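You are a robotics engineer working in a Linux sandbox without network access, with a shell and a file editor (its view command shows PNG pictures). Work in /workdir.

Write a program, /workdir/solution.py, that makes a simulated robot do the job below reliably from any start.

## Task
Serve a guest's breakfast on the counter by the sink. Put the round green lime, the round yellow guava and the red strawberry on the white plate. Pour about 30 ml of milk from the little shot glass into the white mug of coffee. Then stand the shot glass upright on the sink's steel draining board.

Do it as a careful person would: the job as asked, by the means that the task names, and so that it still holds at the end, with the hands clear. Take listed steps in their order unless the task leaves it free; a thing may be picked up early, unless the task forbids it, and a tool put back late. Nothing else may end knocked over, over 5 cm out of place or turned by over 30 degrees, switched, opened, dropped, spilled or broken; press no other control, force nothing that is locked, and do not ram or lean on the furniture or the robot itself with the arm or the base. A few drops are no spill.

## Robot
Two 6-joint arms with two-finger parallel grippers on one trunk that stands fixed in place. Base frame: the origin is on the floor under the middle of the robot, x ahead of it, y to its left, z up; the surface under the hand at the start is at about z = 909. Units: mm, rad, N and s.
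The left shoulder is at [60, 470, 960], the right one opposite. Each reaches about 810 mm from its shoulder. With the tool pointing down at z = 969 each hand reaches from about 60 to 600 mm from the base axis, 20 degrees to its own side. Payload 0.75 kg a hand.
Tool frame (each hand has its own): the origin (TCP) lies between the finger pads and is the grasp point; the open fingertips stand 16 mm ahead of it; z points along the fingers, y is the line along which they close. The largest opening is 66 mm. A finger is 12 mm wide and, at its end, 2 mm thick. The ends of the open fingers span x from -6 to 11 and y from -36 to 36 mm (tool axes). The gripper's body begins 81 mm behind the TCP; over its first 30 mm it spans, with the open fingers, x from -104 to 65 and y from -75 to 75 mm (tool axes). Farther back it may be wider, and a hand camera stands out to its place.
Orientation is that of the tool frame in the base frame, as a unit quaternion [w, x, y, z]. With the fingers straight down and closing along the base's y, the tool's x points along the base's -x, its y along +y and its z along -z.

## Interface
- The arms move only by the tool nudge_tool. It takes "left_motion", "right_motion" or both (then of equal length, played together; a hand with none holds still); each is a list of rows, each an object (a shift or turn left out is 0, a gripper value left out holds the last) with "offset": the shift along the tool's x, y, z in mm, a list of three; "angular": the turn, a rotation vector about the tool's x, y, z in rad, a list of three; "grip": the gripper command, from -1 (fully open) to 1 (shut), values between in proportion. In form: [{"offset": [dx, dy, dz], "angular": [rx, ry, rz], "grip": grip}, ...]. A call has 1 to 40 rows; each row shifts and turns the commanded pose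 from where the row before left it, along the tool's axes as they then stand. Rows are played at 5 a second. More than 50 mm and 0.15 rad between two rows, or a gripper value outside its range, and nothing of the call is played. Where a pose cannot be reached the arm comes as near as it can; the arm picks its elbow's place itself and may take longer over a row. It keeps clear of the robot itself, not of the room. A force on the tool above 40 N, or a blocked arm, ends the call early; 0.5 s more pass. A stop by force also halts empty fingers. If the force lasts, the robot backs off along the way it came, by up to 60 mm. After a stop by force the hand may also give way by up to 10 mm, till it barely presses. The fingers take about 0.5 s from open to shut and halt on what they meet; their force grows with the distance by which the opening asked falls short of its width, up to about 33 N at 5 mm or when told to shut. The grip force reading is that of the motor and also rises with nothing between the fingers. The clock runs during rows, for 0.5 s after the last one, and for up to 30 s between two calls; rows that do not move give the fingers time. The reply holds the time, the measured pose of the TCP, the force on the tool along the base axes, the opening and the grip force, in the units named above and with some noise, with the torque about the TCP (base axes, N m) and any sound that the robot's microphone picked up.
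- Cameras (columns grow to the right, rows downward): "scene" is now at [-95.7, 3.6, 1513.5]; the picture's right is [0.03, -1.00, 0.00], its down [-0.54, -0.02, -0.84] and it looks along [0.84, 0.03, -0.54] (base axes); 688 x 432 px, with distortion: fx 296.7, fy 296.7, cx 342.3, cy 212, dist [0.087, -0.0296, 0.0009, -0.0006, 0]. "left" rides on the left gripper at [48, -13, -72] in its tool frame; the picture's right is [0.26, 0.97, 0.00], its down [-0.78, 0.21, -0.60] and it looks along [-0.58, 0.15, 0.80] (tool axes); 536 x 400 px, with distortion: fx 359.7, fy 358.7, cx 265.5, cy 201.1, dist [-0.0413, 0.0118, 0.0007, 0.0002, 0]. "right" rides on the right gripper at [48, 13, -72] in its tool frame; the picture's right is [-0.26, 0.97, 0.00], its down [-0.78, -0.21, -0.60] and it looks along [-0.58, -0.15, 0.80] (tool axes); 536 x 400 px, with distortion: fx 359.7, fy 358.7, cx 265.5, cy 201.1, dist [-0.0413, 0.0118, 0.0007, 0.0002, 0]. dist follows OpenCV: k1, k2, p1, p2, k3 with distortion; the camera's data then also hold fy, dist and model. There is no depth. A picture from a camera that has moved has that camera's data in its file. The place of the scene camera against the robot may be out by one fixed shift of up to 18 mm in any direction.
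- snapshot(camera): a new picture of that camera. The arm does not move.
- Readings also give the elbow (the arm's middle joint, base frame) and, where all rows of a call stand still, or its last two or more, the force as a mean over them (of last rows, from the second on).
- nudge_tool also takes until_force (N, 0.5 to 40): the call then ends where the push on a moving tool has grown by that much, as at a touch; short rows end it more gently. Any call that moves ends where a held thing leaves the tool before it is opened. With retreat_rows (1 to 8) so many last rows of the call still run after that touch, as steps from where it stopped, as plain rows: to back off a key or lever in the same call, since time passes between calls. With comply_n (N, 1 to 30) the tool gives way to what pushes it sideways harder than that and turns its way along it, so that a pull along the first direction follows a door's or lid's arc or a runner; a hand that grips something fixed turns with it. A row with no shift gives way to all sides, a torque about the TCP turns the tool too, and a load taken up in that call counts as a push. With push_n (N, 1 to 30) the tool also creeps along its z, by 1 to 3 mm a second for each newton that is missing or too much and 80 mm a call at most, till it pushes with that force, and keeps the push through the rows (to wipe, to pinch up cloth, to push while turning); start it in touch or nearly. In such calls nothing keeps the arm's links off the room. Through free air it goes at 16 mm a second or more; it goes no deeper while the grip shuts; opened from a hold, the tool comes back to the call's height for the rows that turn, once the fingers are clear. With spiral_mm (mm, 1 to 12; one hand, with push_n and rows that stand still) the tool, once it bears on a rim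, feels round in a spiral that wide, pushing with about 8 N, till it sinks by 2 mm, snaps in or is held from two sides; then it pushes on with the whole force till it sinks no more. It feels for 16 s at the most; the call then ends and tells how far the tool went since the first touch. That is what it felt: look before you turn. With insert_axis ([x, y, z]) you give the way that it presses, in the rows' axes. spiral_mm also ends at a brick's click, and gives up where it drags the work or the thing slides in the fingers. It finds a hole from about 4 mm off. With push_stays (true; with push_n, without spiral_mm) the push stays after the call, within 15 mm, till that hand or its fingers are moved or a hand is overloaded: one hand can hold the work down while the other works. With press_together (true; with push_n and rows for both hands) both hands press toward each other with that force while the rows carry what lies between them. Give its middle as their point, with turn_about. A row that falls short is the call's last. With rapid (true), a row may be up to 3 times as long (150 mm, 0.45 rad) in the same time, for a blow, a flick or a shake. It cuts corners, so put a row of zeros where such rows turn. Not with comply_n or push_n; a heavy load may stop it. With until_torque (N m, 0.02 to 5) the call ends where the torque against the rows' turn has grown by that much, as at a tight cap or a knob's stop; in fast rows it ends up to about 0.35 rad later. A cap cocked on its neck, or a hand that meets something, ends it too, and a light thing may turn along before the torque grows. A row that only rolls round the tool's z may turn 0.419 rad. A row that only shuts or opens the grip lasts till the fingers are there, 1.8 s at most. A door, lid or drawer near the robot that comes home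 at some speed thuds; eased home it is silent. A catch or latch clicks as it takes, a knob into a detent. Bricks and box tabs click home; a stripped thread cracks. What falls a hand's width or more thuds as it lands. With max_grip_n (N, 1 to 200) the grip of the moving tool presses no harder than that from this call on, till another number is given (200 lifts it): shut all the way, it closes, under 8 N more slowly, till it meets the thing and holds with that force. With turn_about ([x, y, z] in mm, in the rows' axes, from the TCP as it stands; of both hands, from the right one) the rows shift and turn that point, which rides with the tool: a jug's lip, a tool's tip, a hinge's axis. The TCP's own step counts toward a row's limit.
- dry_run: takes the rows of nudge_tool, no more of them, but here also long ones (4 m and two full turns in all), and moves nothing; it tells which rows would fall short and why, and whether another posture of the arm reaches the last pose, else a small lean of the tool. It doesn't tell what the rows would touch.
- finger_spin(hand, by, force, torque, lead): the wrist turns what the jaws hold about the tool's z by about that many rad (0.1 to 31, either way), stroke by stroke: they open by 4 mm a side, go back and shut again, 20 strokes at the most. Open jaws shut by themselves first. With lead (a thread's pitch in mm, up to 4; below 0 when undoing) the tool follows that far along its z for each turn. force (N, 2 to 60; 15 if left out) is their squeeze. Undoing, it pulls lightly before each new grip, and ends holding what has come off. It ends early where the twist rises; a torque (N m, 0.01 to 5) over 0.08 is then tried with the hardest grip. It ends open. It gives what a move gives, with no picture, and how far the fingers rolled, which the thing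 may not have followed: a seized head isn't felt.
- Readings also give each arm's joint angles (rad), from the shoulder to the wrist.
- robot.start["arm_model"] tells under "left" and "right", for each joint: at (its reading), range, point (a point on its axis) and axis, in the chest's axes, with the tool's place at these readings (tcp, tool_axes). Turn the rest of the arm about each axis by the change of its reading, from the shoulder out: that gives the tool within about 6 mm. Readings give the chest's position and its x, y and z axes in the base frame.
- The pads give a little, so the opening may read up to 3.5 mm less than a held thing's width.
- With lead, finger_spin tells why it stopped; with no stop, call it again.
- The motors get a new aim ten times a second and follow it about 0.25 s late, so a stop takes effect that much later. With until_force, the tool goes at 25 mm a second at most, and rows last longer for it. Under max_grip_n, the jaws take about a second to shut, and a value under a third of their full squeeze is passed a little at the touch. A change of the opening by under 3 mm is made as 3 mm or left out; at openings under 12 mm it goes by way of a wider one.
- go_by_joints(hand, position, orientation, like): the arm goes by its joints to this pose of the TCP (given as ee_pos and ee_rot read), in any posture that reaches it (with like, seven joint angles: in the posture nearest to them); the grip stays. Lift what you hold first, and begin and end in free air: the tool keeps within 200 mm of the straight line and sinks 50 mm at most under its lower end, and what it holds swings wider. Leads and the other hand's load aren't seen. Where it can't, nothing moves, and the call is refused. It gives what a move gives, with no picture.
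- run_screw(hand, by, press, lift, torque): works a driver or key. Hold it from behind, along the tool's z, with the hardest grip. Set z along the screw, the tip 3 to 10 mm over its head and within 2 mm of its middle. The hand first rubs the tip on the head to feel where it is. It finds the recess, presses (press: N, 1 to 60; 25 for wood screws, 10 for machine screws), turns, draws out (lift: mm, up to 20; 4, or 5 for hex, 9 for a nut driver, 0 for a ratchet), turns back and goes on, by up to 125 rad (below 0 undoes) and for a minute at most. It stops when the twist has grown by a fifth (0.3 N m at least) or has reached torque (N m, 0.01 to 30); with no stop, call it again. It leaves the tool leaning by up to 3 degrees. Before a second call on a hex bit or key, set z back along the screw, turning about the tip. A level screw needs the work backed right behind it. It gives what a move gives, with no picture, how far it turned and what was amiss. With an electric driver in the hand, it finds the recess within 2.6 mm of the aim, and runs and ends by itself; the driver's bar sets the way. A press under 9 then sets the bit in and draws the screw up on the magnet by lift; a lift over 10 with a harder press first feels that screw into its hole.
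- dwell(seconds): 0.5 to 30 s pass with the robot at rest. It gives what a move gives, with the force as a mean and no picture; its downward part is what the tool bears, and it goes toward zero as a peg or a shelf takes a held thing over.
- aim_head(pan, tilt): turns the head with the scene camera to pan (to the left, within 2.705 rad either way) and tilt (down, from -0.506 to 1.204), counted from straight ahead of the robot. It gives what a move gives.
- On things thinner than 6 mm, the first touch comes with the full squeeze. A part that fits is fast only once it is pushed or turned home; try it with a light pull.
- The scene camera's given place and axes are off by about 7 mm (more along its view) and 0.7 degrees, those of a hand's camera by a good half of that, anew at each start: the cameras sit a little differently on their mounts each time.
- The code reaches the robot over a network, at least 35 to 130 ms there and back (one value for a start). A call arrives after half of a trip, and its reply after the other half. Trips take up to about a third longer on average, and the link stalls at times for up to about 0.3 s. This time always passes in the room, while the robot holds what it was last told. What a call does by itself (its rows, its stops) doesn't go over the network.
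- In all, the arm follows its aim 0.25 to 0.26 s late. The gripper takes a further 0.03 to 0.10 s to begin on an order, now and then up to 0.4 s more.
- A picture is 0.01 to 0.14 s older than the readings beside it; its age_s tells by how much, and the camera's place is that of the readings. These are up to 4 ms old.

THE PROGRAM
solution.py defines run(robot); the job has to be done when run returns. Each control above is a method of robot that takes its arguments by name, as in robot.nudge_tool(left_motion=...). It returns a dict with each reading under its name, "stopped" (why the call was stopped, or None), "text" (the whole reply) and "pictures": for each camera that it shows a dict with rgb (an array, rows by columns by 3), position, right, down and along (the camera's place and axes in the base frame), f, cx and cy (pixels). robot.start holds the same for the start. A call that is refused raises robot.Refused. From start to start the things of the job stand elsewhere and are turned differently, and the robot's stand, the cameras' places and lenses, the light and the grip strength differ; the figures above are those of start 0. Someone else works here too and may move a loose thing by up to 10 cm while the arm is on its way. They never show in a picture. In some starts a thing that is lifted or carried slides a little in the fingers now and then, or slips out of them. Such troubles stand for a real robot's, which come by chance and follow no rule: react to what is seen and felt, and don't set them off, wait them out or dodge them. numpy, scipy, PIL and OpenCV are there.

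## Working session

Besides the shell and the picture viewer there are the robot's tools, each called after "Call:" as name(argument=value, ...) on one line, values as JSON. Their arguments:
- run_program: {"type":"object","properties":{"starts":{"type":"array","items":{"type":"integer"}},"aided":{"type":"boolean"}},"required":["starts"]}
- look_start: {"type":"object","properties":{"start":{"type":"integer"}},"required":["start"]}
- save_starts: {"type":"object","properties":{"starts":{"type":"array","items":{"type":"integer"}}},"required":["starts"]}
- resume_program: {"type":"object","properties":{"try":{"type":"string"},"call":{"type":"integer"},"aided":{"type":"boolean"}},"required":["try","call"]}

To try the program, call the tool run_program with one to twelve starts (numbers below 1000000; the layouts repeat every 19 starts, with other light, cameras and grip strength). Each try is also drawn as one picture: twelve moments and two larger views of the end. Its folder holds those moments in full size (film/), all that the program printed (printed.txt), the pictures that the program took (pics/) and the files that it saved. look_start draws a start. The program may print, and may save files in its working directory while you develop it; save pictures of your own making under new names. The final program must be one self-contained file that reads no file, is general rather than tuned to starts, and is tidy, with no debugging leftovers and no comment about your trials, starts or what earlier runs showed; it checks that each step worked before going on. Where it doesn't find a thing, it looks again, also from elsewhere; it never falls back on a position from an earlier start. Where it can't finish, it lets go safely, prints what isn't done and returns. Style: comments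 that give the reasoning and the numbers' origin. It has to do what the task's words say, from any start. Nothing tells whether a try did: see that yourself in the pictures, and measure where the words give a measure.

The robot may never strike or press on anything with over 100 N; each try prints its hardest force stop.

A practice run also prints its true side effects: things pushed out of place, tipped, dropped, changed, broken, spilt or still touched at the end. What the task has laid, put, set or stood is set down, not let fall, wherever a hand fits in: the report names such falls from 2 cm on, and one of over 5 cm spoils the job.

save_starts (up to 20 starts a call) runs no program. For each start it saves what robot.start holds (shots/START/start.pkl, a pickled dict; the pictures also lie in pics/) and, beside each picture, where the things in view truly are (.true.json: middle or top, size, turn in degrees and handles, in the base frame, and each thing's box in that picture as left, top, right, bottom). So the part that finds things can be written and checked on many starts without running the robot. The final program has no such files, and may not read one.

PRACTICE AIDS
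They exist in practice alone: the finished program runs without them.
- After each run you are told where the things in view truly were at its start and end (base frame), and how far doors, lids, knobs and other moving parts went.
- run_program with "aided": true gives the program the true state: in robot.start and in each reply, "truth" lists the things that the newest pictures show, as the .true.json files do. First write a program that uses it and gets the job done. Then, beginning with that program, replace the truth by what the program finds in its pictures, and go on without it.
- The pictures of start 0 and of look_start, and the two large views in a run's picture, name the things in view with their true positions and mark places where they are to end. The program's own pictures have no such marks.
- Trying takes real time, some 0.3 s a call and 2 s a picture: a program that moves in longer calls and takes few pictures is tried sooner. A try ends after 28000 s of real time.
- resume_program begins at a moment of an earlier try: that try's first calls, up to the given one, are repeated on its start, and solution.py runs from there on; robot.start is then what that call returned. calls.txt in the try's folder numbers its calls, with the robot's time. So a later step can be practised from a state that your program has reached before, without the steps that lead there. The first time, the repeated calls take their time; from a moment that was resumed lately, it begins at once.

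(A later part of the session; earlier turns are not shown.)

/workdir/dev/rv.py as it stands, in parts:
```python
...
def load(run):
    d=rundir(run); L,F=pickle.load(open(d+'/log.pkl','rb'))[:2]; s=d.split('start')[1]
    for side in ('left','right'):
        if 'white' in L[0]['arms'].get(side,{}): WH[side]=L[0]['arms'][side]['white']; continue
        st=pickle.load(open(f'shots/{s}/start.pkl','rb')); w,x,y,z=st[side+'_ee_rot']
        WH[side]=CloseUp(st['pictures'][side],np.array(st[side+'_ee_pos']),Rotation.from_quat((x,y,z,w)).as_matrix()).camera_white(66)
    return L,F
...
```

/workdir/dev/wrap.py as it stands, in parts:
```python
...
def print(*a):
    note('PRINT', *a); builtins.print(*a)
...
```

View /workdir/pics/a.png

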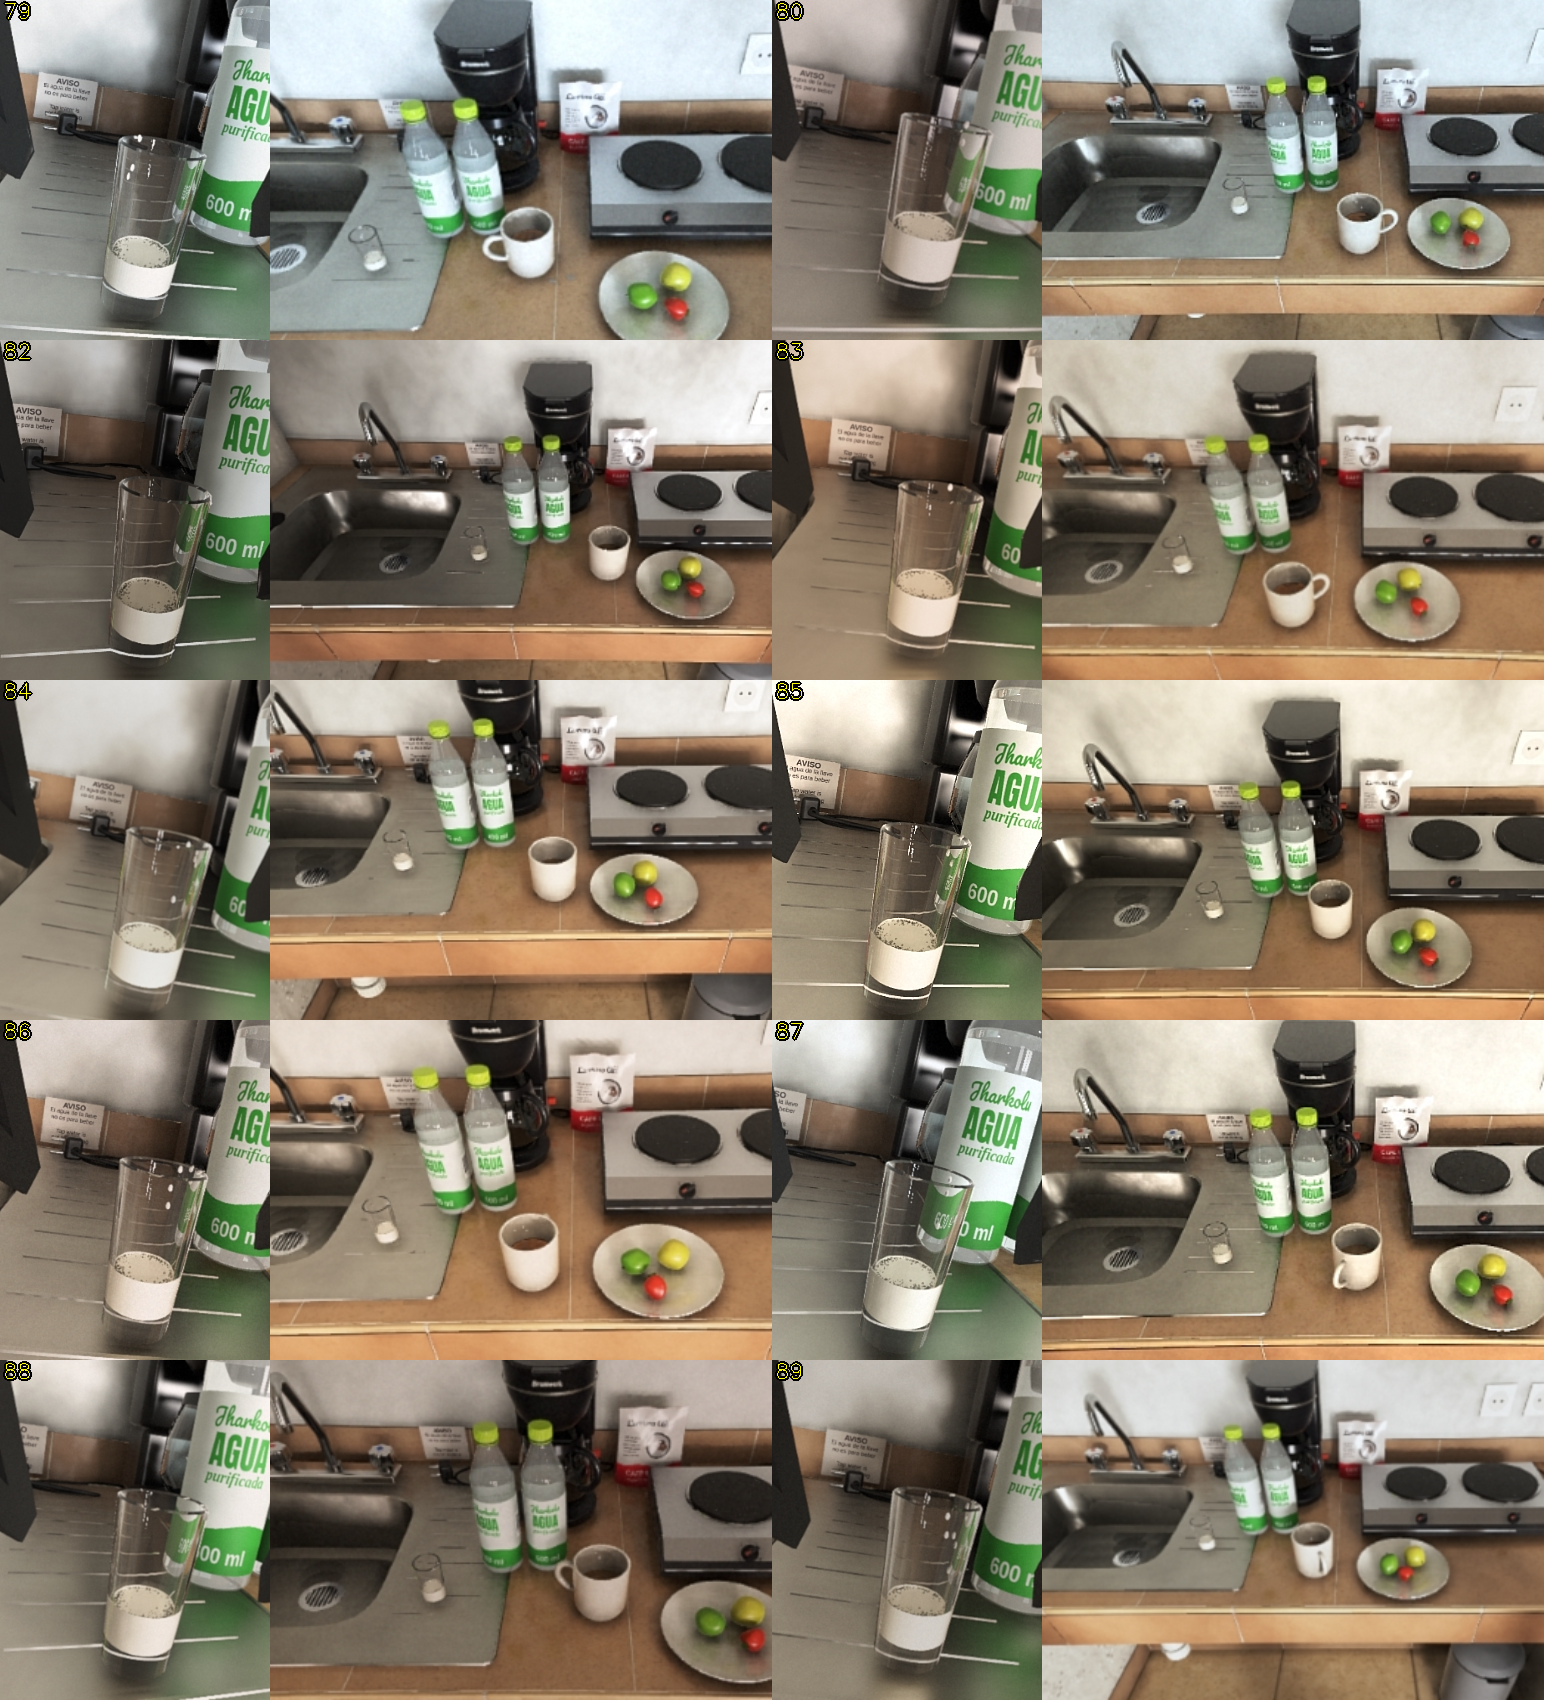

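Call:
run_program(starts=[90,91,92,93,94,95,96,97,100])

```text
start 90: the program ran to its end; ended at 145 s after 110 calls; force stops 0; side effects: none; picture: runs/045_start90/film.png
truly, at the start (base frame, mm): strawberry middle [562.0, -436.0, 937.0], turned 62.0 degrees; side plate top [519.0, -96.0, 931.0], turned -98.0 degrees; guava middle [526.0, -243.0, 946.0], turned 4.0 degrees; lime middle [574.0, -354.0, 944.0], turned -142.0 degrees; shot glass middle [614.0, 179.0, 963.0], turned -126.0 degrees; coffee mug middle [491.0, 98.0, 967.0], turned -110.0 degrees; draining board top [610.0, 335.0, 923.0], turned -90.0 degrees; side plate middle [519.0, -96.0, 935.0], turned -98.0 degrees
truly, at the end (base frame, mm): strawberry middle [490.0, -108.0, 945.0], turned 69.0 degrees; side plate top [518.0, -93.0, 931.0], turned -97.0 degrees; guava middle [550.0, -95.0, 954.0], turned 19.0 degrees; lime middle [520.0, -48.0, 952.0], turned -116.0 degrees; shot glass middle [603.0, 332.0, 963.0], turned -103.0 degrees; coffee mug middle [491.0, 98.0, 967.0], turned -110.0 degrees; draining board top [610.0, 335.0, 923.0], turned -90.0 degrees; sponge middle [550.0, -590.0, 939.0]; large plate dial middle [672.0, -365.0, 974.0], turned to 0.0 degrees (shut 0.0, open 240.0); hot plate plug middle [680.0, -547.0, 940.0], turned 104.0 degrees
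truly, parts that move: large plate dial turns from 0 (shut) to 240 (open) degrees: 0 at the start, 0 to 0 on the way, 0 at the end; small plate dial turns from 0 (shut) to 240 (open) degrees: 0 at the start, 0 to 0 on the way, 0 at the end; coffee maker lid turns from 0 (shut) to 88 (open) degrees: -0 at the start, -0 to -0 on the way, -0 at the end; tap spout turns from -60 (shut) to 45 (open) degrees: 0 at the start, 0 to 0 on the way, 0 at the end
Breakfast is served, with 30 ml of milk in the coffee.

start 91: the program ran to its end; ended at 158 s after 128 calls; force stops 0; side effects: spilled 5 ml or g; something was spilt; picture: runs/045_start91/film.png
truly, at the start (base frame, mm): strawberry middle [361.0, -433.0, 937.0], turned 66.0 degrees; side plate top [357.0, -66.0, 931.0], turned -90.0 degrees; guava middle [465.0, -454.0, 946.0], turned -105.0 degrees; lime middle [360.0, -304.0, 944.0], turned 85.0 degrees; shot glass middle [349.0, 73.0, 963.0], turned 159.0 degrees; coffee mug middle [435.0, 110.0, 967.0], turned -96.0 degrees; draining board top [460.0, 285.0, 923.0], turned -90.0 degrees; side plate middle [357.0, -66.0, 935.0], turned -90.0 degrees; small plate dial middle [522.0, -205.0, 974.0], turned to 0.0 degrees (shut 0.0, open 240.0); lid middle [555.0, 197.0, 1158.0], turned -115.0 degrees; water bottle middle [555.0, 197.0, 1043.0], turned -115.0 degrees; large plate dial middle [522.0, -415.0, 974.0], turned to 0.0 degrees (shut 0.0, open 240.0); lid middle [562.0, 122.0, 1158.0], turned -85.0 degrees; tap spout middle [737.0, 546.0, 1097.0], turned to 0.0 degrees (shut -60.0, open 45.0)
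truly, at the end (base frame, mm): strawberry middle [333.0, -83.0, 945.0], turned 40.0 degrees; side plate top [357.0, -67.0, 931.0], turned -90.0 degrees; guava middle [379.0, -88.0, 954.0], turned -79.0 degrees; lime middle [364.0, -37.0, 952.0], turned 84.0 degrees; shot glass middle [469.0, 285.0, 963.0], turned -177.0 degrees; coffee mug middle [435.0, 110.0, 967.0], turned -96.0 degrees; draining board top [460.0, 285.0, 923.0], turned -90.0 degrees; large plate dial middle [522.0, -415.0, 974.0], turned to 0.0 degrees (shut 0.0, open 240.0); sponge middle [400.0, -640.0, 939.0]; hot plate plug middle [530.0, -597.0, 940.0], turned 104.0 degrees; lid middle [555.0, 197.0, 1158.0], turned -115.0 degrees; small plate dial middle [522.0, -205.0, 974.0], turned to 0.0 degrees (shut 0.0, open 240.0); water bottle middle [555.0, 197.0, 1043.0], turned -115.0 degrees; lid middle [562.0, 122.0, 1158.0], turned -85.0 degrees; hot plate middle [640.0, -300.0, 957.0], turned -90.0 degrees
truly, parts that move: small plate dial turns from 0 (shut) to 240 (open) degrees: 0 at the start, 0 to 0 on the way, 0 at the end; large plate dial turns from 0 (shut) to 240 (open) degrees: 0 at the start, 0 to 0 on the way, 0 at the end; tap spout turns from -60 (shut) to 45 (open) degrees: 0 at the start, 0 to 0 on the way, 0 at the end; coffee maker lid turns from 0 (shut) to 88 (open) degrees: -0 at the start, -0 to -0 on the way, -0 at the end
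Trying again with the glass: the left arm stopped: stopped in row 7 (left hand): the held thing left the tool; the commanded pose is now the measured one.
Breakfast is served, with 29 ml of milk in the coffee.

start 92: the program ran to its end; ended at 137 s after 103 calls; force stops 0; side effects: none; picture: runs/045_start92/film.png
truly, at the start (base frame, mm): strawberry middle [469.0, -417.0, 937.0], turned 171.0 degrees; side plate top [540.0, -100.0, 931.0], turned -90.0 degrees; guava middle [593.0, -329.0, 946.0], turned 62.0 degrees; lime middle [519.0, -269.0, 944.0], turned 145.0 degrees; shot glass middle [588.0, 200.0, 963.0], turned 83.0 degrees; coffee mug middle [524.0, 91.0, 967.0], turned 69.0 degrees; draining board top [610.0, 335.0, 923.0], turned -90.0 degrees; sponge middle [550.0, -590.0, 939.0]; large plate dial middle [672.0, -365.0, 974.0], turned to 0.0 degrees (shut 0.0, open 240.0); hot plate plug middle [680.0, -546.0, 940.0], turned 104.0 degrees
truly, at the end (base frame, mm): strawberry middle [512.0, -104.0, 945.0], turned -143.0 degrees; side plate top [539.0, -101.0, 931.0], turned -90.0 degrees; guava middle [554.0, -121.0, 954.0], turned 69.0 degrees; lime middle [542.0, -59.0, 952.0], turned -148.0 degrees; shot glass middle [603.0, 327.0, 963.0], turned 106.0 degrees; coffee mug middle [524.0, 91.0, 967.0], turned 69.0 degrees; draining board top [610.0, 335.0, 923.0], turned -90.0 degrees; sponge middle [550.0, -590.0, 939.0]; large plate dial middle [672.0, -365.0, 974.0], turned to 0.0 degrees (shut 0.0, open 240.0); hot plate plug middle [680.0, -546.0, 940.0], turned 104.0 degrees
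truly, parts that move: large plate dial turns from 0 (shut) to 240 (open) degrees: 0 at the start, 0 to 0 on the way, 0 at the end; small plate dial turns from 0 (shut) to 240 (open) degrees: 0 at the start, 0 to 0 on the way, 0 at the end; coffee maker lid turns from 0 (shut) to 88 (open) degrees: -0 at the start, -0 to -0 on the way, -0 at the end; tap spout turns from -60 (shut) to 45 (open) degrees: 0 at the start, 0 to 0 on the way, 0 at the end
Breakfast is served, with 28 ml of milk in the coffee.

start 93: the program ran to its end; ended at 147 s after 114 calls; force stops 0; side effects: none; picture: runs/045_start93/film.png
truly, at the start (base frame, mm): strawberry middle [556.0, -436.0, 937.0], turned -57.0 degrees; side plate top [531.0, -60.0, 931.0], turned 180.0 degrees; guava middle [568.0, -276.0, 946.0], turned 44.0 degrees; lime middle [490.0, -340.0, 944.0], turned 161.0 degrees; shot glass middle [500.0, 100.0, 963.0], turned -8.0 degrees; coffee mug middle [554.0, 215.0, 967.0], turned 92.0 degrees; draining board top [610.0, 335.0, 923.0], turned -90.0 degrees; sponge middle [550.0, -590.0, 939.0]; large plate dial middle [672.0, -365.0, 974.0], turned to 0.0 degrees (shut 0.0, open 240.0); hot plate plug middle [680.0, -546.0, 940.0], turned 104.0 degrees
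truly, at the end (base frame, mm): strawberry middle [503.0, -77.0, 945.0], turned 5.0 degrees; side plate top [531.0, -60.0, 931.0], turned 179.0 degrees; guava middle [545.0, -81.0, 954.0], turned 76.0 degrees; lime middle [521.0, -33.0, 952.0], turned -105.0 degrees; shot glass middle [600.0, 334.0, 963.0], turned -41.0 degrees; coffee mug middle [554.0, 215.0, 967.0], turned 92.0 degrees; draining board top [610.0, 335.0, 923.0], turned -90.0 degrees; sponge middle [550.0, -590.0, 939.0]; large plate dial middle [672.0, -365.0, 974.0], turned to 0.0 degrees (shut 0.0, open 240.0); hot plate plug middle [680.0, -546.0, 940.0], turned 104.0 degrees
truly, parts that move: large plate dial turns from 0 (shut) to 240 (open) degrees: 0 at the start, 0 to 0 on the way, 0 at the end; small plate dial turns from 0 (shut) to 240 (open) degrees: 0 at the start, 0 to 0 on the way, 0 at the end; coffee maker lid turns from 0 (shut) to 88 (open) degrees: -0 at the start, -0 to -0 on the way, -0 at the end; tap spout turns from -60 (shut) to 45 (open) degrees: 0 at the start, 0 to 0 on the way, 0 at the end
Breakfast is served, with 29 ml of milk in the coffee.

start 94: the program ran to its end; ended at 129 s after 98 calls; force stops 0; side effects: none; picture: runs/045_start94/film.png
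truly, at the start (base frame, mm): strawberry middle [284.0, -464.0, 937.0], turned 43.0 degrees; side plate top [327.0, -210.0, 931.0], turned 94.0 degrees; guava middle [408.0, -479.0, 946.0], turned -121.0 degrees; lime middle [305.0, -405.0, 944.0], turned -88.0 degrees; shot glass middle [353.0, 93.0, 963.0], turned 146.0 degrees; coffee mug middle [382.0, -28.0, 967.0], turned -153.0 degrees; draining board top [410.0, 235.0, 923.0], turned -90.0 degrees; side plate middle [327.0, -210.0, 935.0], turned 94.0 degrees; small plate dial middle [472.0, -255.0, 974.0], turned to 0.0 degrees (shut 0.0, open 240.0); large plate dial middle [472.0, -465.0, 974.0], turned to 0.0 degrees (shut 0.0, open 240.0); lid middle [505.0, 147.0, 1158.0], turned -115.0 degrees; tap spout middle [687.0, 496.0, 1097.0], turned to 0.0 degrees (shut -60.0, open 45.0); water bottle middle [505.0, 147.0, 1043.0], turned -115.0 degrees; hot plate middle [590.0, -350.0, 957.0], turned -90.0 degrees; sink stopper middle [550.0, 765.0, 937.0], turned -90.0 degrees
truly, at the end (base frame, mm): strawberry middle [304.0, -221.0, 945.0], turned 57.0 degrees; side plate top [327.0, -210.0, 931.0], turned 94.0 degrees; guava middle [354.0, -219.0, 954.0], turned -156.0 degrees; lime middle [327.0, -173.0, 952.0], turned -95.0 degrees; shot glass middle [408.0, 239.0, 963.0], turned 166.0 degrees; coffee mug middle [382.0, -28.0, 967.0], turned -153.0 degrees; draining board top [410.0, 235.0, 923.0], turned -90.0 degrees; large plate dial middle [472.0, -465.0, 974.0], turned to 0.0 degrees (shut 0.0, open 240.0); sponge middle [350.0, -690.0, 939.0]; hot plate plug middle [480.0, -647.0, 940.0], turned 104.0 degrees; small plate dial middle [472.0, -255.0, 974.0], turned to 0.0 degrees (shut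 0.0, open 240.0); side plate middle [327.0, -210.0, 935.0], turned 94.0 degrees; hot plate middle [590.0, -350.0, 957.0], turned -90.0 degrees; lid middle [505.0, 147.0, 1158.0], turned -115.0 degrees; tap spout middle [687.0, 496.0, 1097.0], turned to 0.0 degrees (shut -60.0, open 45.0); water bottle middle [505.0, 147.0, 1043.0], turned -115.0 degrees
truly, parts that move: small plate dial turns from 0 (shut) to 240 (open) degrees: 0 at the start, 0 to 0 on the way, 0 at the end; large plate dial turns from 0 (shut) to 240 (open) degrees: 0 at the start, 0 to 0 on the way, 0 at the end; tap spout turns from -60 (shut) to 45 (open) degrees: 0 at the start, 0 to 0 on the way, 0 at the end
Breakfast is served, with 29 ml of milk in the coffee.

start 95: the program ran to its end; ended at 149 s after 119 calls; force stops 0; side effects: none; picture: runs/045_start95/film.png
truly, at the start (base frame, mm): strawberry middle [334.0, -424.0, 937.0], turned -126.0 degrees; side plate top [390.0, -150.0, 931.0], turned -90.0 degrees; guava middle [405.0, -453.0, 946.0], turned -74.0 degrees; lime middle [399.0, -297.0, 944.0], turned 75.0 degrees; shot glass middle [426.0, 158.0, 963.0], turned 91.0 degrees; coffee mug middle [468.0, 18.0, 967.0], turned -170.0 degrees; draining board top [460.0, 285.0, 923.0], turned -90.0 degrees; side plate middle [390.0, -150.0, 935.0], turned -90.0 degrees; lid middle [555.0, 197.0, 1158.0], turned -115.0 degrees; small plate dial middle [522.0, -205.0, 974.0], turned to 0.0 degrees (shut 0.0, open 240.0); water bottle middle [555.0, 197.0, 1043.0], turned -115.0 degrees; lid middle [562.0, 122.0, 1158.0], turned -85.0 degrees; tap spout middle [737.0, 546.0, 1097.0], turned to 0.0 degrees (shut -60.0, open 45.0)
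truly, at the end (base frame, mm): strawberry middle [363.0, -163.0, 945.0], turned -150.0 degrees; side plate top [390.0, -150.0, 931.0], turned -90.0 degrees; guava middle [417.0, -161.0, 954.0], turned -64.0 degrees; lime middle [374.0, -118.0, 952.0], turned 68.0 degrees; shot glass middle [464.0, 283.0, 963.0], turned 107.0 degrees; coffee mug middle [468.0, 18.0, 967.0], turned -170.0 degrees; draining board top [460.0, 285.0, 923.0], turned -90.0 degrees; large plate dial middle [522.0, -415.0, 974.0], turned to 0.0 degrees (shut 0.0, open 240.0); sponge middle [400.0, -640.0, 939.0]; hot plate plug middle [530.0, -597.0, 940.0], turned 104.0 degrees; lid middle [555.0, 197.0, 1158.0], turned -115.0 degrees; small plate dial middle [522.0, -205.0, 974.0], turned to 0.0 degrees (shut 0.0, open 240.0); water bottle middle [555.0, 197.0, 1043.0], turned -115.0 degrees; side plate middle [390.0, -150.0, 935.0], turned -90.0 degrees; hot plate middle [640.0, -300.0, 957.0], turned -90.0 degrees; lid middle [562.0, 122.0, 1158.0], turned -85.0 degrees
truly, parts that move: small plate dial turns from 0 (shut) to 240 (open) degrees: 0 at the start, 0 to 0 on the way, 0 at the end; tap spout turns from -60 (shut) to 45 (open) degrees: 0 at the start, 0 to 0 on the way, 0 at the end; large plate dial turns from 0 (shut) to 240 (open) degrees: 0 at the start, 0 to 0 on the way, 0 at the end; coffee maker lid turns from 0 (shut) to 88 (open) degrees: -0 at the start, -0 to -0 on the way, -0 at the end
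Breakfast is served, with 31 ml of milk in the coffee.

start 96: the program ran to its end; ended at 132 s after 102 calls; force stops 0; side effects: none; picture: runs/045_start96/film.png
truly, at the start (base frame, mm): strawberry middle [291.0, -517.0, 937.0], turned -151.0 degrees; side plate top [340.0, -150.0, 931.0], turned -90.0 degrees; guava middle [395.0, -362.0, 946.0], turned -22.0 degrees; lime middle [307.0, -292.0, 944.0], turned 113.0 degrees; shot glass middle [405.0, 150.0, 963.0], turned -86.0 degrees; coffee mug middle [386.0, 38.0, 967.0], turned 29.0 degrees; draining board top [410.0, 285.0, 923.0], turned -90.0 degrees; small plate dial middle [472.0, -205.0, 974.0], turned to 0.0 degrees (shut 0.0, open 240.0); side plate middle [340.0, -150.0, 935.0], turned -90.0 degrees; large plate dial middle [472.0, -415.0, 974.0], turned to 0.0 degrees (shut 0.0, open 240.0); lid middle [505.0, 197.0, 1158.0], turned -115.0 degrees; water bottle middle [505.0, 197.0, 1043.0], turned -115.0 degrees; hot plate middle [590.0, -300.0, 957.0], turned -90.0 degrees; tap spout middle [687.0, 546.0, 1097.0], turned to 0.0 degrees (shut -60.0, open 45.0); lid middle [512.0, 122.0, 1158.0], turned -85.0 degrees; water bottle middle [512.0, 122.0, 1043.0], turned -85.0 degrees
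truly, at the end (base frame, mm): strawberry middle [316.0, -169.0, 945.0], turned 179.0 degrees; side plate top [340.0, -150.0, 931.0], turned -90.0 degrees; guava middle [361.0, -176.0, 954.0], turned 50.0 degrees; lime middle [344.0, -119.0, 952.0], turned 114.0 degrees; shot glass middle [403.0, 284.0, 963.0], turned -69.0 degrees; coffee mug middle [386.0, 38.0, 967.0], turned 29.0 degrees; draining board top [410.0, 285.0, 923.0], turned -90.0 degrees; large plate dial middle [472.0, -415.0, 974.0], turned to 0.0 degrees (shut 0.0, open 240.0); sponge middle [350.0, -640.0, 939.0]; hot plate plug middle [480.0, -597.0, 940.0], turned 104.0 degrees; lid middle [505.0, 197.0, 1158.0], turned -115.0 degrees; small plate dial middle [472.0, -205.0, 974.0], turned to 0.0 degrees (shut 0.0, open 240.0); water bottle middle [505.0, 197.0, 1043.0], turned -115.0 degrees; hot plate middle [590.0, -300.0, 957.0], turned -90.0 degrees; side plate middle [340.0, -150.0, 935.0], turned -90.0 degrees; tap spout middle [687.0, 546.0, 1097.0], turned to 0.0 degrees (shut -60.0, open 45.0)
truly, parts that move: small plate dial turns from 0 (shut) to 240 (open) degrees: 0 at the start, 0 to 0 on the way, 0 at the end; large plate dial turns from 0 (shut) to 240 (open) degrees: 0 at the start, 0 to 0 on the way, 0 at the end; tap spout turns from -60 (shut) to 45 (open) degrees: 0 at the start, 0 to 0 on the way, 0 at the end; coffee maker lid turns from 0 (shut) to 88 (open) degrees: -0 at the start, -0 to -0 on the way, -0 at the end
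Breakfast is served, with 29 ml of milk in the coffee.

start 97: the program ran to its end; ended at 130 s after 99 calls; force stops 0; side effects: none; picture: runs/045_start97/film.png
truly, at the start (base frame, mm): strawberry middle [358.0, -430.0, 937.0], turned 17.0 degrees; side plate top [390.0, -150.0, 931.0], turned -90.0 degrees; guava middle [452.0, -381.0, 946.0], turned 106.0 degrees; lime middle [336.0, -358.0, 944.0], turned -40.0 degrees; shot glass middle [320.0, 84.0, 963.0], turned 0.0 degrees; coffee mug middle [443.0, 50.0, 967.0], turned 104.0 degrees; draining board top [460.0, 285.0, 923.0], turned -90.0 degrees; side plate middle [390.0, -150.0, 935.0], turned -90.0 degrees; small plate dial middle [522.0, -205.0, 974.0], turned to 0.0 degrees (shut 0.0, open 240.0); lid middle [555.0, 197.0, 1158.0], turned -115.0 degrees; water bottle middle [555.0, 197.0, 1043.0], turned -115.0 degrees; large plate dial middle [522.0, -415.0, 974.0], turned to 0.0 degrees (shut 0.0, open 240.0); lid middle [562.0, 122.0, 1158.0], turned -85.0 degrees; tap spout middle [737.0, 546.0, 1097.0], turned to 0.0 degrees (shut -60.0, open 45.0)
truly, at the end (base frame, mm): strawberry middle [372.0, -171.0, 945.0], turned 22.0 degrees; side plate top [390.0, -150.0, 931.0], turned -90.0 degrees; guava middle [408.0, -185.0, 954.0], turned 163.0 degrees; lime middle [391.0, -119.0, 952.0], turned -30.0 degrees; shot glass middle [461.0, 288.0, 963.0], turned 31.0 degrees; coffee mug middle [443.0, 50.0, 967.0], turned 104.0 degrees; draining board top [460.0, 285.0, 923.0], turned -90.0 degrees; large plate dial middle [522.0, -415.0, 974.0], turned to 0.0 degrees (shut 0.0, open 240.0); sponge middle [400.0, -640.0, 939.0]; hot plate plug middle [530.0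, -597.0, 940.0], turned 104.0 degrees; lid middle [555.0, 197.0, 1158.0], turned -115.0 degrees; small plate dial middle [522.0, -205.0, 974.0], turned to 0.0 degrees (shut 0.0, open 240.0); water bottle middle [555.0, 197.0, 1043.0], turned -115.0 degrees; side plate middle [390.0, -150.0, 935.0], turned -90.0 degrees; lid middle [562.0, 122.0, 1158.0], turned -85.0 degrees; hot plate middle [640.0, -300.0, 957.0], turned -90.0 degrees
truly, parts that move: small plate dial turns from 0 (shut) to 240 (open) degrees: 0 at the start, 0 to 0 on the way, 0 at the end; large plate dial turns from 0 (shut) to 240 (open) degrees: 0 at the start, 0 to 0 on the way, 0 at the end; tap spout turns from -60 (shut) to 45 (open) degrees: 0 at the start, 0 to 0 on the way, 0 at the end; coffee maker lid turns from 0 (shut) to 88 (open) degrees: -0 at the start, -0 to -0 on the way, -0 at the end
Breakfast is served, with 28 ml of milk in the coffee.

start 100: the program ran to its end; ended at 130 s after 99 calls; force stops 0; side effects: none; picture: runs/045_start100/film.png
truly, at the start (base frame, mm): strawberry middle [302.0, -498.0, 937.0], turned -27.0 degrees; side plate top [340.0, -200.0, 931.0], turned -90.0 degrees; guava middle [365.0, -381.0, 946.0], turned -19.0 degrees; lime middle [387.0, -448.0, 944.0], turned 89.0 degrees; shot glass middle [361.0, 84.0, 963.0], turned -113.0 degrees; coffee mug middle [379.0, -19.0, 967.0], turned -23.0 degrees; draining board top [410.0, 235.0, 923.0], turned -90.0 degrees; small plate dial middle [472.0, -255.0, 974.0], turned to 0.0 degrees (shut 0.0, open 240.0); side plate middle [340.0, -200.0, 935.0], turned -90.0 degrees; large plate dial middle [472.0, -465.0, 974.0], turned to 0.0 degrees (shut 0.0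, open 240.0); lid middle [505.0, 147.0, 1158.0], turned -115.0 degrees; tap spout middle [687.0, 496.0, 1097.0], turned to 0.0 degrees (shut -60.0, open 45.0); water bottle middle [505.0, 147.0, 1043.0], turned -115.0 degrees; hot plate middle [590.0, -350.0, 957.0], turned -90.0 degrees; lid middle [512.0, 72.0, 1158.0], turned -85.0 degrees; sink stopper middle [550.0, 765.0, 937.0], turned -90.0 degrees
truly, at the end (base frame, mm): strawberry middle [315.0, -182.0, 945.0], turned 16.0 degrees; side plate top [340.0, -200.0, 931.0], turned -90.0 degrees; guava middle [333.0, -233.0, 954.0], turned -7.0 degrees; lime middle [374.0, -200.0, 952.0], turned 15.0 degrees; shot glass middle [403.0, 232.0, 963.0], turned -98.0 degrees; coffee mug middle [379.0, -19.0, 967.0], turned -23.0 degrees; draining board top [410.0, 235.0, 923.0], turned -90.0 degrees; large plate dial middle [472.0, -465.0, 974.0], turned to 0.0 degrees (shut 0.0, open 240.0); sponge middle [350.0, -690.0, 939.0]; hot plate plug middle [480.0, -647.0, 940.0], turned 104.0 degrees; small plate dial middle [472.0, -255.0, 974.0], turned to 0.0 degrees (shut 0.0, open 240.0); side plate middle [340.0, -200.0, 935.0], turned -90.0 degrees; hot plate middle [590.0, -350.0, 957.0], turned -90.0 degrees; lid middle [505.0, 147.0, 1158.0], turned -115.0 degrees; tap spout middle [687.0, 496.0, 1097.0], turned to 0.0 degrees (shut -60.0, open 45.0); water bottle middle [505.0, 147.0, 1043.0], turned -115.0 degrees
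truly, parts that move: small plate dial turns from 0 (shut) to 240 (open) degrees: 0 at the start, 0 to 0 on the way, 0 at the end; large plate dial turns from 0 (shut) to 240 (open) degrees: 0 at the start, 0 to 0 on the way, 0 at the end; tap spout turns from -60 (shut) to 45 (open) degrees: 0 at the start, 0 to 0 on the way, 0 at the end
Breakfast is served, with 30 ml of milk in the coffee.
```

```bash
cd /workdir && ls runs/045_start91/pics | grep png | tr '\n' ' '; echo; awk 'NR>=62' runs/045_start91/calls.txt | tr '\n' ';'; ls runs/045_start91/film
```

```text
000_left.png 000_right.png 000_scene.png 006_scene.png 008_right.png 010_right.png 014_right.png 016_right.png 021_scene.png 022_right.png 036_scene.png 038_right.png 040_right.png 047_right.png 049_right.png 055_scene.png 056_right.png 065_scene.png 067_right.png 069_right.png 072_right.png 077_scene.png 078_right.png 086_scene.png 088_scene.png 090_left.png 093_left.png 095_left.png 100_left.png 110_scene.png 112_left.png 114_left.png 117_left.png 122_left.png 125_left.png 126_scene.png 132_left.png 135_left.png 146_left.png 150_scene.png 
62 64.1 s snapshot;63 67.3 s nudge_tool;64 68.7 s nudge_tool;65 71.8 s nudge_tool;66 71.9 s snapshot;67 72.0 s snapshot;68 73.2 s nudge_tool;69 74.1 s nudge_tool;70 75.5 s nudge_tool;71 76.4 s nudge_tool;72 79.0 s nudge_tool;73 80.1 s aim_head;74 80.1 s snapshot;75 81.7 s aim_head;76 81.8 s snapshot;77 84.7 s nudge_tool;78 84.7 s snapshot;79 87.0 s nudge_tool;80 87.0 s snapshot;81 88.8 s nudge_tool;82 88.9 s snapshot;83 92.1 s nudge_tool;84 92.9 s nudge_tool;85 94.2 s nudge_tool;86 94.3 s snapshot;87 97.3 s nudge_tool;88 98.5 s nudge_tool;89 99.7 s nudge_tool;90 101.2 s nudge_tool;91 103.6 s nudge_tool;92 104.4 s go_by_joints;93 105.4 s aim_head;94 105.5 s snapshot;95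 108.5 s nudge_tool;96 108.5 s snapshot;97 111.0 s nudge_tool;98 111.0 s snapshot;99 112.9 s nudge_tool;100 112.9 s snapshot;101 116.2 s nudge_tool;102 117.5 s nudge_tool;103 118.8 s nudge_tool;104 118.9 s snapshot;105 126.5 s nudge_tool;106 126.5 s snapshot;107 127.2 s snapshot;108 132.2 s nudge_tool;109 133.5 s dwell;110 138.3 s nudge_tool;111 139.8 s dwell;112 139.9 s snapshot;113 143.1 s nudge_tool;114 145.1 s nudge_tool;115 145.1 s snapshot;116 147.1 s nudge_tool;117 147.9 s nudge_tool;118 148.6 s nudge_tool;119 149.4 s nudge_tool;120 150.2 s nudge_tool;121 150.9 s nudge_tool;122 151.9 s nudge_tool;123 152.8 s nudge_tool;124 154.8 s nudge_tool;125 154.8 s snapshot;126 157.3 s nudge_tool;127 158.3 s aim_head;128 158.4 s snapshot;00_0s.png
01_11s.png
02_26s.png
03_38s.png
04_49s.png
05_64s.png
06_80s.png
07_92s.png
08_105s.png
09_126s.png
10_147s.png
11_158s.png
```

View /workdir/runs/045_start91/film.png

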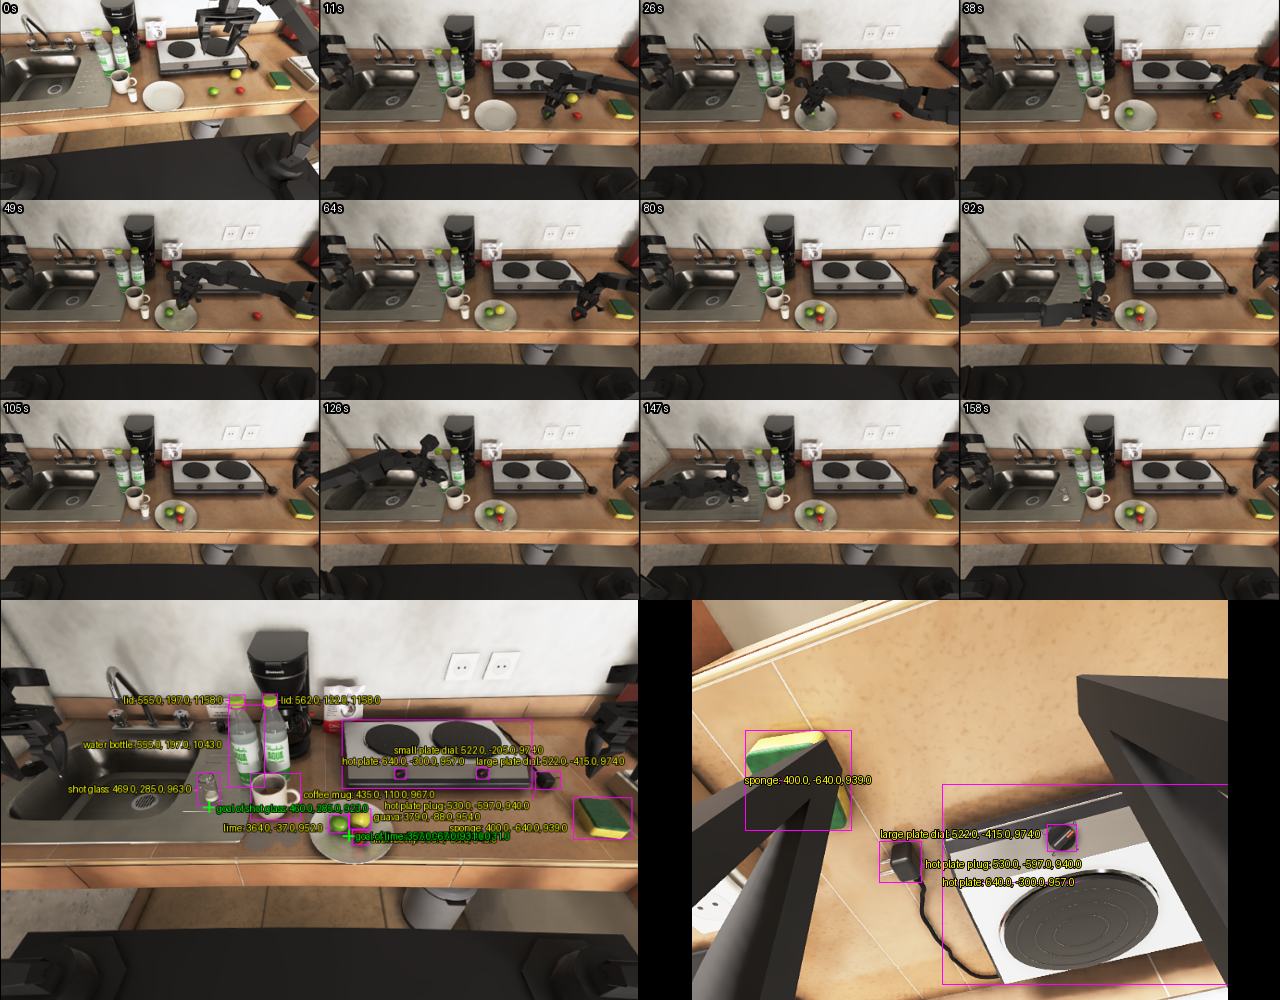

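```bash
cd /workdir && python3 - <<'E'
import cv2,numpy as np,json
d='runs/045_start91/pics/'
L=[cv2.imread(d+f'{n}_left.png')[::-1,::-1] for n in ('095','100','112','117')]
S=[cv2.resize(cv2.imread(d+f'{n}_scene.png')[160:310,220:421],(536,400),interpolation=cv2.INTER_CUBIC) for n in ('088','110')]
cv2.imwrite('pics/a.png',np.vstack([np.hstack([L[0],L[1],S[0]]),np.hstack([L[2],L[3],S[1]])]))
for n in ('095','100','112','117','122','125'): print(n,json.load(open(d+f'{n}_left.json'))['position'])
E
sed -n 215,283p dev/p4.py
```

```text
095 [266.5, 105.2, 990.3]
100 [268.3, 105.0, 1014.4]
112 [194.7, 201.0, 1050.8]
117 [287.9, 122.0, 989.0]
122 [290.4, 122.3, 1015.3]
125 [336.6, 202.5, 1135.0]
    def floor(self, foot):
        """Height above the counter of what a fruit would lie on here. The plate's rim is a cone."""
        if not self.on_plate(foot):
            return 0.0
        return float(np.interp(apart(foot, self.at["plate"]), (PLATE_FLAT, PLATE_RADIUS),
                               (PLATE_FLOOR, PLATE_HEIGHT)))

    def posts(self, without=()):
        """Everything as upright cylinders: (foot, radius, height)."""
        posts = [(foot, *size) for foot in self.bottles
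                 for size in ((BOTTLE_RADIUS, 195.0), (18.0, BOTTLE_HEIGHT))]
        for name, foot in self.at.items():
            if name in without:
                continue
            if name in FRUITS:
                posts.append((foot, FRUITS[name][0] / 2, FRUITS[name][2] + self.floor(foot)))
            elif name == "plate":
                posts.append((foot, PLATE_RADIUS, PLATE_HEIGHT))
            elif name == "glass":
                posts.append((foot, GLASS_RIM, GLASS_HEIGHT))
            elif name == "mug":
                posts.append((foot, MUG_RADIUS, MUG_HEIGHT))
                posts += [(foot + (HANDLE_REACH - 12) * level(h), 10.0, HANDLE_TOP) for h in self.handle]
        return posts

    def gaps(self, balls, poses, without=(), clutter=True):
        """For each pose, the least room between the balls (tool frame) and anything else."""
        points = np.array([tcp + balls[:, :3] @ hand.T for tcp, hand in poses])
        posts = np.reshape([(*foot[:2], *size) for foot, *size in self.posts(without)], (-1, 4))
        beside = np.linalg.norm(points[..., None, :2] - posts[:, :2], axis=-1) - posts[:, 2]
        above = points[..., 2:] - COUNTER - posts[:, 3]
        if clutter:
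            cells = ((points - self.clutter_shift)[..., :2] - (WORK_X[0], WORK_Y[0])) / 4.0
            away = np.nan_to_num(sample(self.clutter, cells[..., ::-1]), nan=100.0)
            beside = np.dstack([beside, away])
            above = np.dstack([above, points[..., 2] - COUNTER - CLUTTER_HEIGHT])
        distance = (np.hypot(np.maximum(beside, 0), np.maximum(above, 0))
                    + np.minimum(np.maximum(beside, above), 0))
        return (distance.min(axis=2, initial=500.0) - balls[:, 3]).min(axis=1)

    def travel(self, arm, goal, room=20.0, without=(), step=30.0):
        """Moves the hand to the goal by the lowest way that leaves `room` round it and its load."""
        start, balls = arm.goal, arm.balls()
        clutter = arm.side == "right"         # the left hand works over the steel, which is flat
        middle = (start[0] + goal[0]) / 2, start[1] @ turn(turn_of(start[1].T @ goal[1]) / 2)
        inward = -level(arm.heading_to(middle[0]))
        ways = [[goal]]
        for rise in (0.0, 15.0, 30.0, 50.0, 80.0, 120.0, 170.0):
            top = max(start[0][2], goal[0][2]) + rise
            first, halfway, last = [shifted(p, (top - p[0][2]) * UP) for p in (start, middle, goal)]
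            ways += [[first, shifted(halfway, aside), last, goal]
                     for aside in (0.0, 50 * inward, -50 * inward, 100 * inward)]
            # At full stretch the hand rises and sinks only if it also turns or comes inward meanwhile.
            ways += [[(first[0] + by, halfway[1]), (last[0] + by, halfway[1]), goal]
                     for by in (0.0, 30 * inward)]
        # The ends themselves may be tighter than that, and harder to reach than the arm likes.
        room = min(room, self.gaps(balls, [start, goal], without, clutter).min() - 2)
        best, most, excused = None, -math.inf, strain(arm.side, [start, goal])
        for way in ways:
            poses = between([start, *way], 15.0, 0.15)
            gap = (self.gaps(balls, poses, without, clutter).min()
                   - 200 * max(strain(arm.side, poses[::3]) - excused, 0))
            if gap > most:
                best, most = way, gap
            if gap >= room:
                break
        if most < min(room, 0.0):
            raise Trouble(f"the {arm.side} hand has no free way")
        arm.move(*best, step=step)
```

View /workdir/pics/a.png

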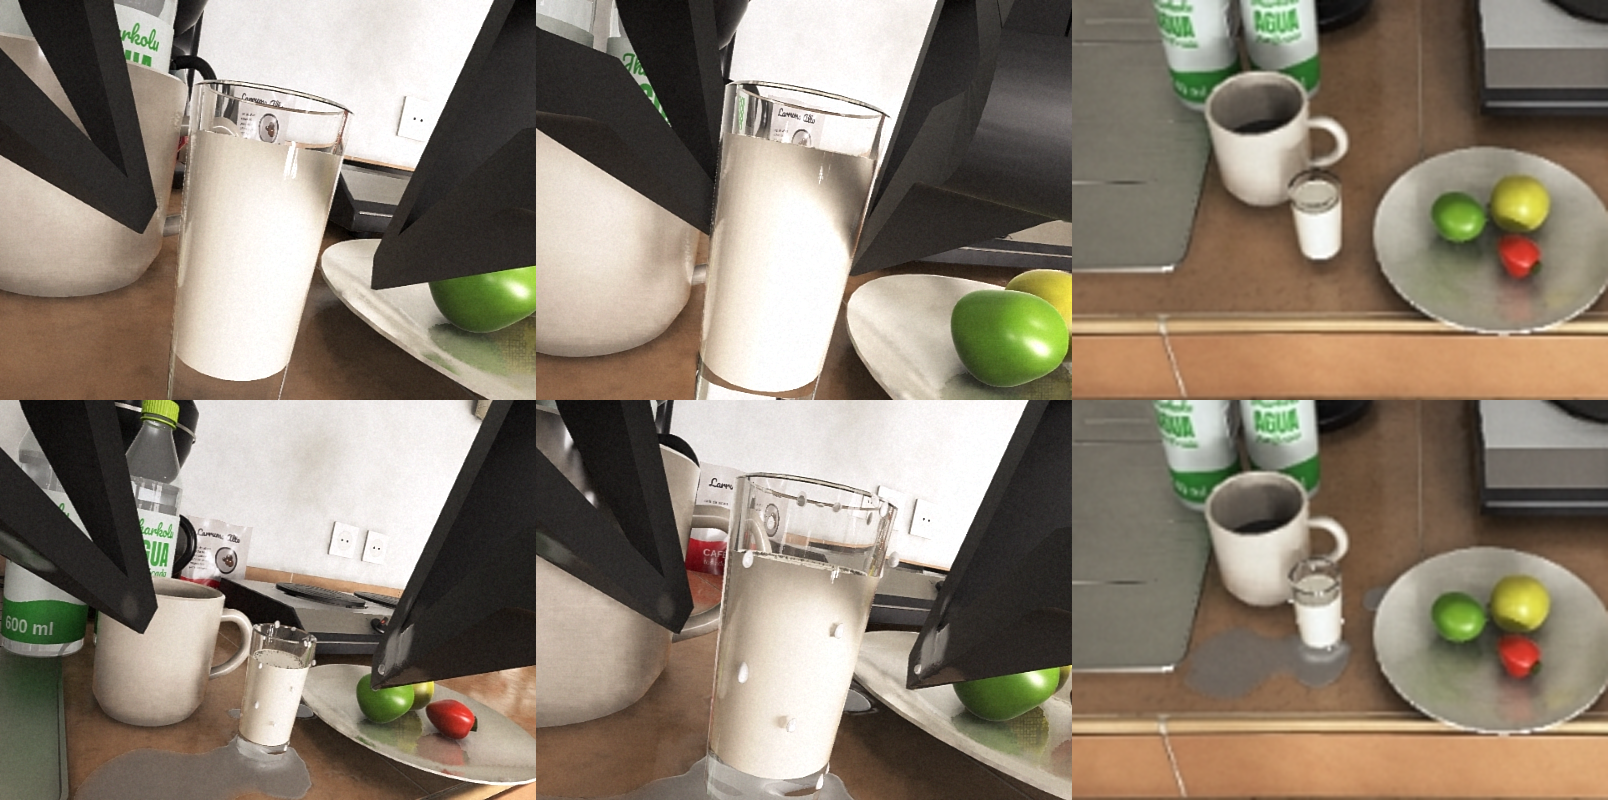

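```bash
cd /workdir && for d in $(ls runs | cut -c1-3 | sort -u); do f=$(ls runs/${d}_*/solution.py 2>/dev/null | head -1); [ -n "$f" ] && echo "$d $(grep -h "TOUCH, GRIP\|^    GRIP = [0-9]" $f | cut -c1-40 | tr -s ' ')"; done | uniq -f1; grep -n "self.full\|\.full" dev/p5.py dev/wrap.py dev/x_*.py dev/tsim.py; grep -l "left the tool" runs/*/notes.txt runs/*/printed.txt; grep -h "left the tool" runs/*/notes.txt | cut -c1-150
```

```text
002 
033  TOUCH, GRIP = 6, 25 # 
dev/p5.py:50:        forearm = np.c_[line(tcp - WRIST_TO_TCP * hand[:, 2], arm.elbow, 9), np.full(9, 32.0)]
dev/p5.py:359:        self.full = self.level = GLASS_FLOOR      # the milk's height before the first pour, and now
dev/p5.py:368:        return milk_up_to(self.full) - milk_up_to(self.level)
dev/p5.py:558:            self.full = height
dev/p5.py:680:            self.tip(tilt_that_keeps(milk_up_to(self.full) - self.WANTED + short) + self.tilt_error)
runs/008_start5/notes.txt
runs/015_start5/notes.txt
runs/025_start44/notes.txt
runs/008_start5/printed.txt
runs/009_start5/printed.txt
runs/015_start5/printed.txt
runs/025_start44/printed.txt
runs/037_start55/printed.txt
runs/045_start91/printed.txt
 77 TEXT stopped in row 5 (left hand): the held thing left the tool; the commanded pose is now the measured one
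 77 PRINT Trying again with the glass: the left arm stopped: stopped in row 5 (left hand): the held thing left the tool; the commanded pose is now the
 16 TEXT stopped in row 5 (left hand): the held thing left the tool; the commanded pose is now the measured one
 16 PRINT Trying again with the glass: the left arm stopped: stopped in row 5 (left hand): the held thing left the tool; the commanded pose is now the
117 TEXT stopped in row 15 (left hand): the held thing left the tool; the commanded pose is now the measured one heard: thud
117 PRINT Trying again with the glass: the left arm stopped: stopped in row 15 (left hand): the held thing left the tool; the commanded pose is now th
```

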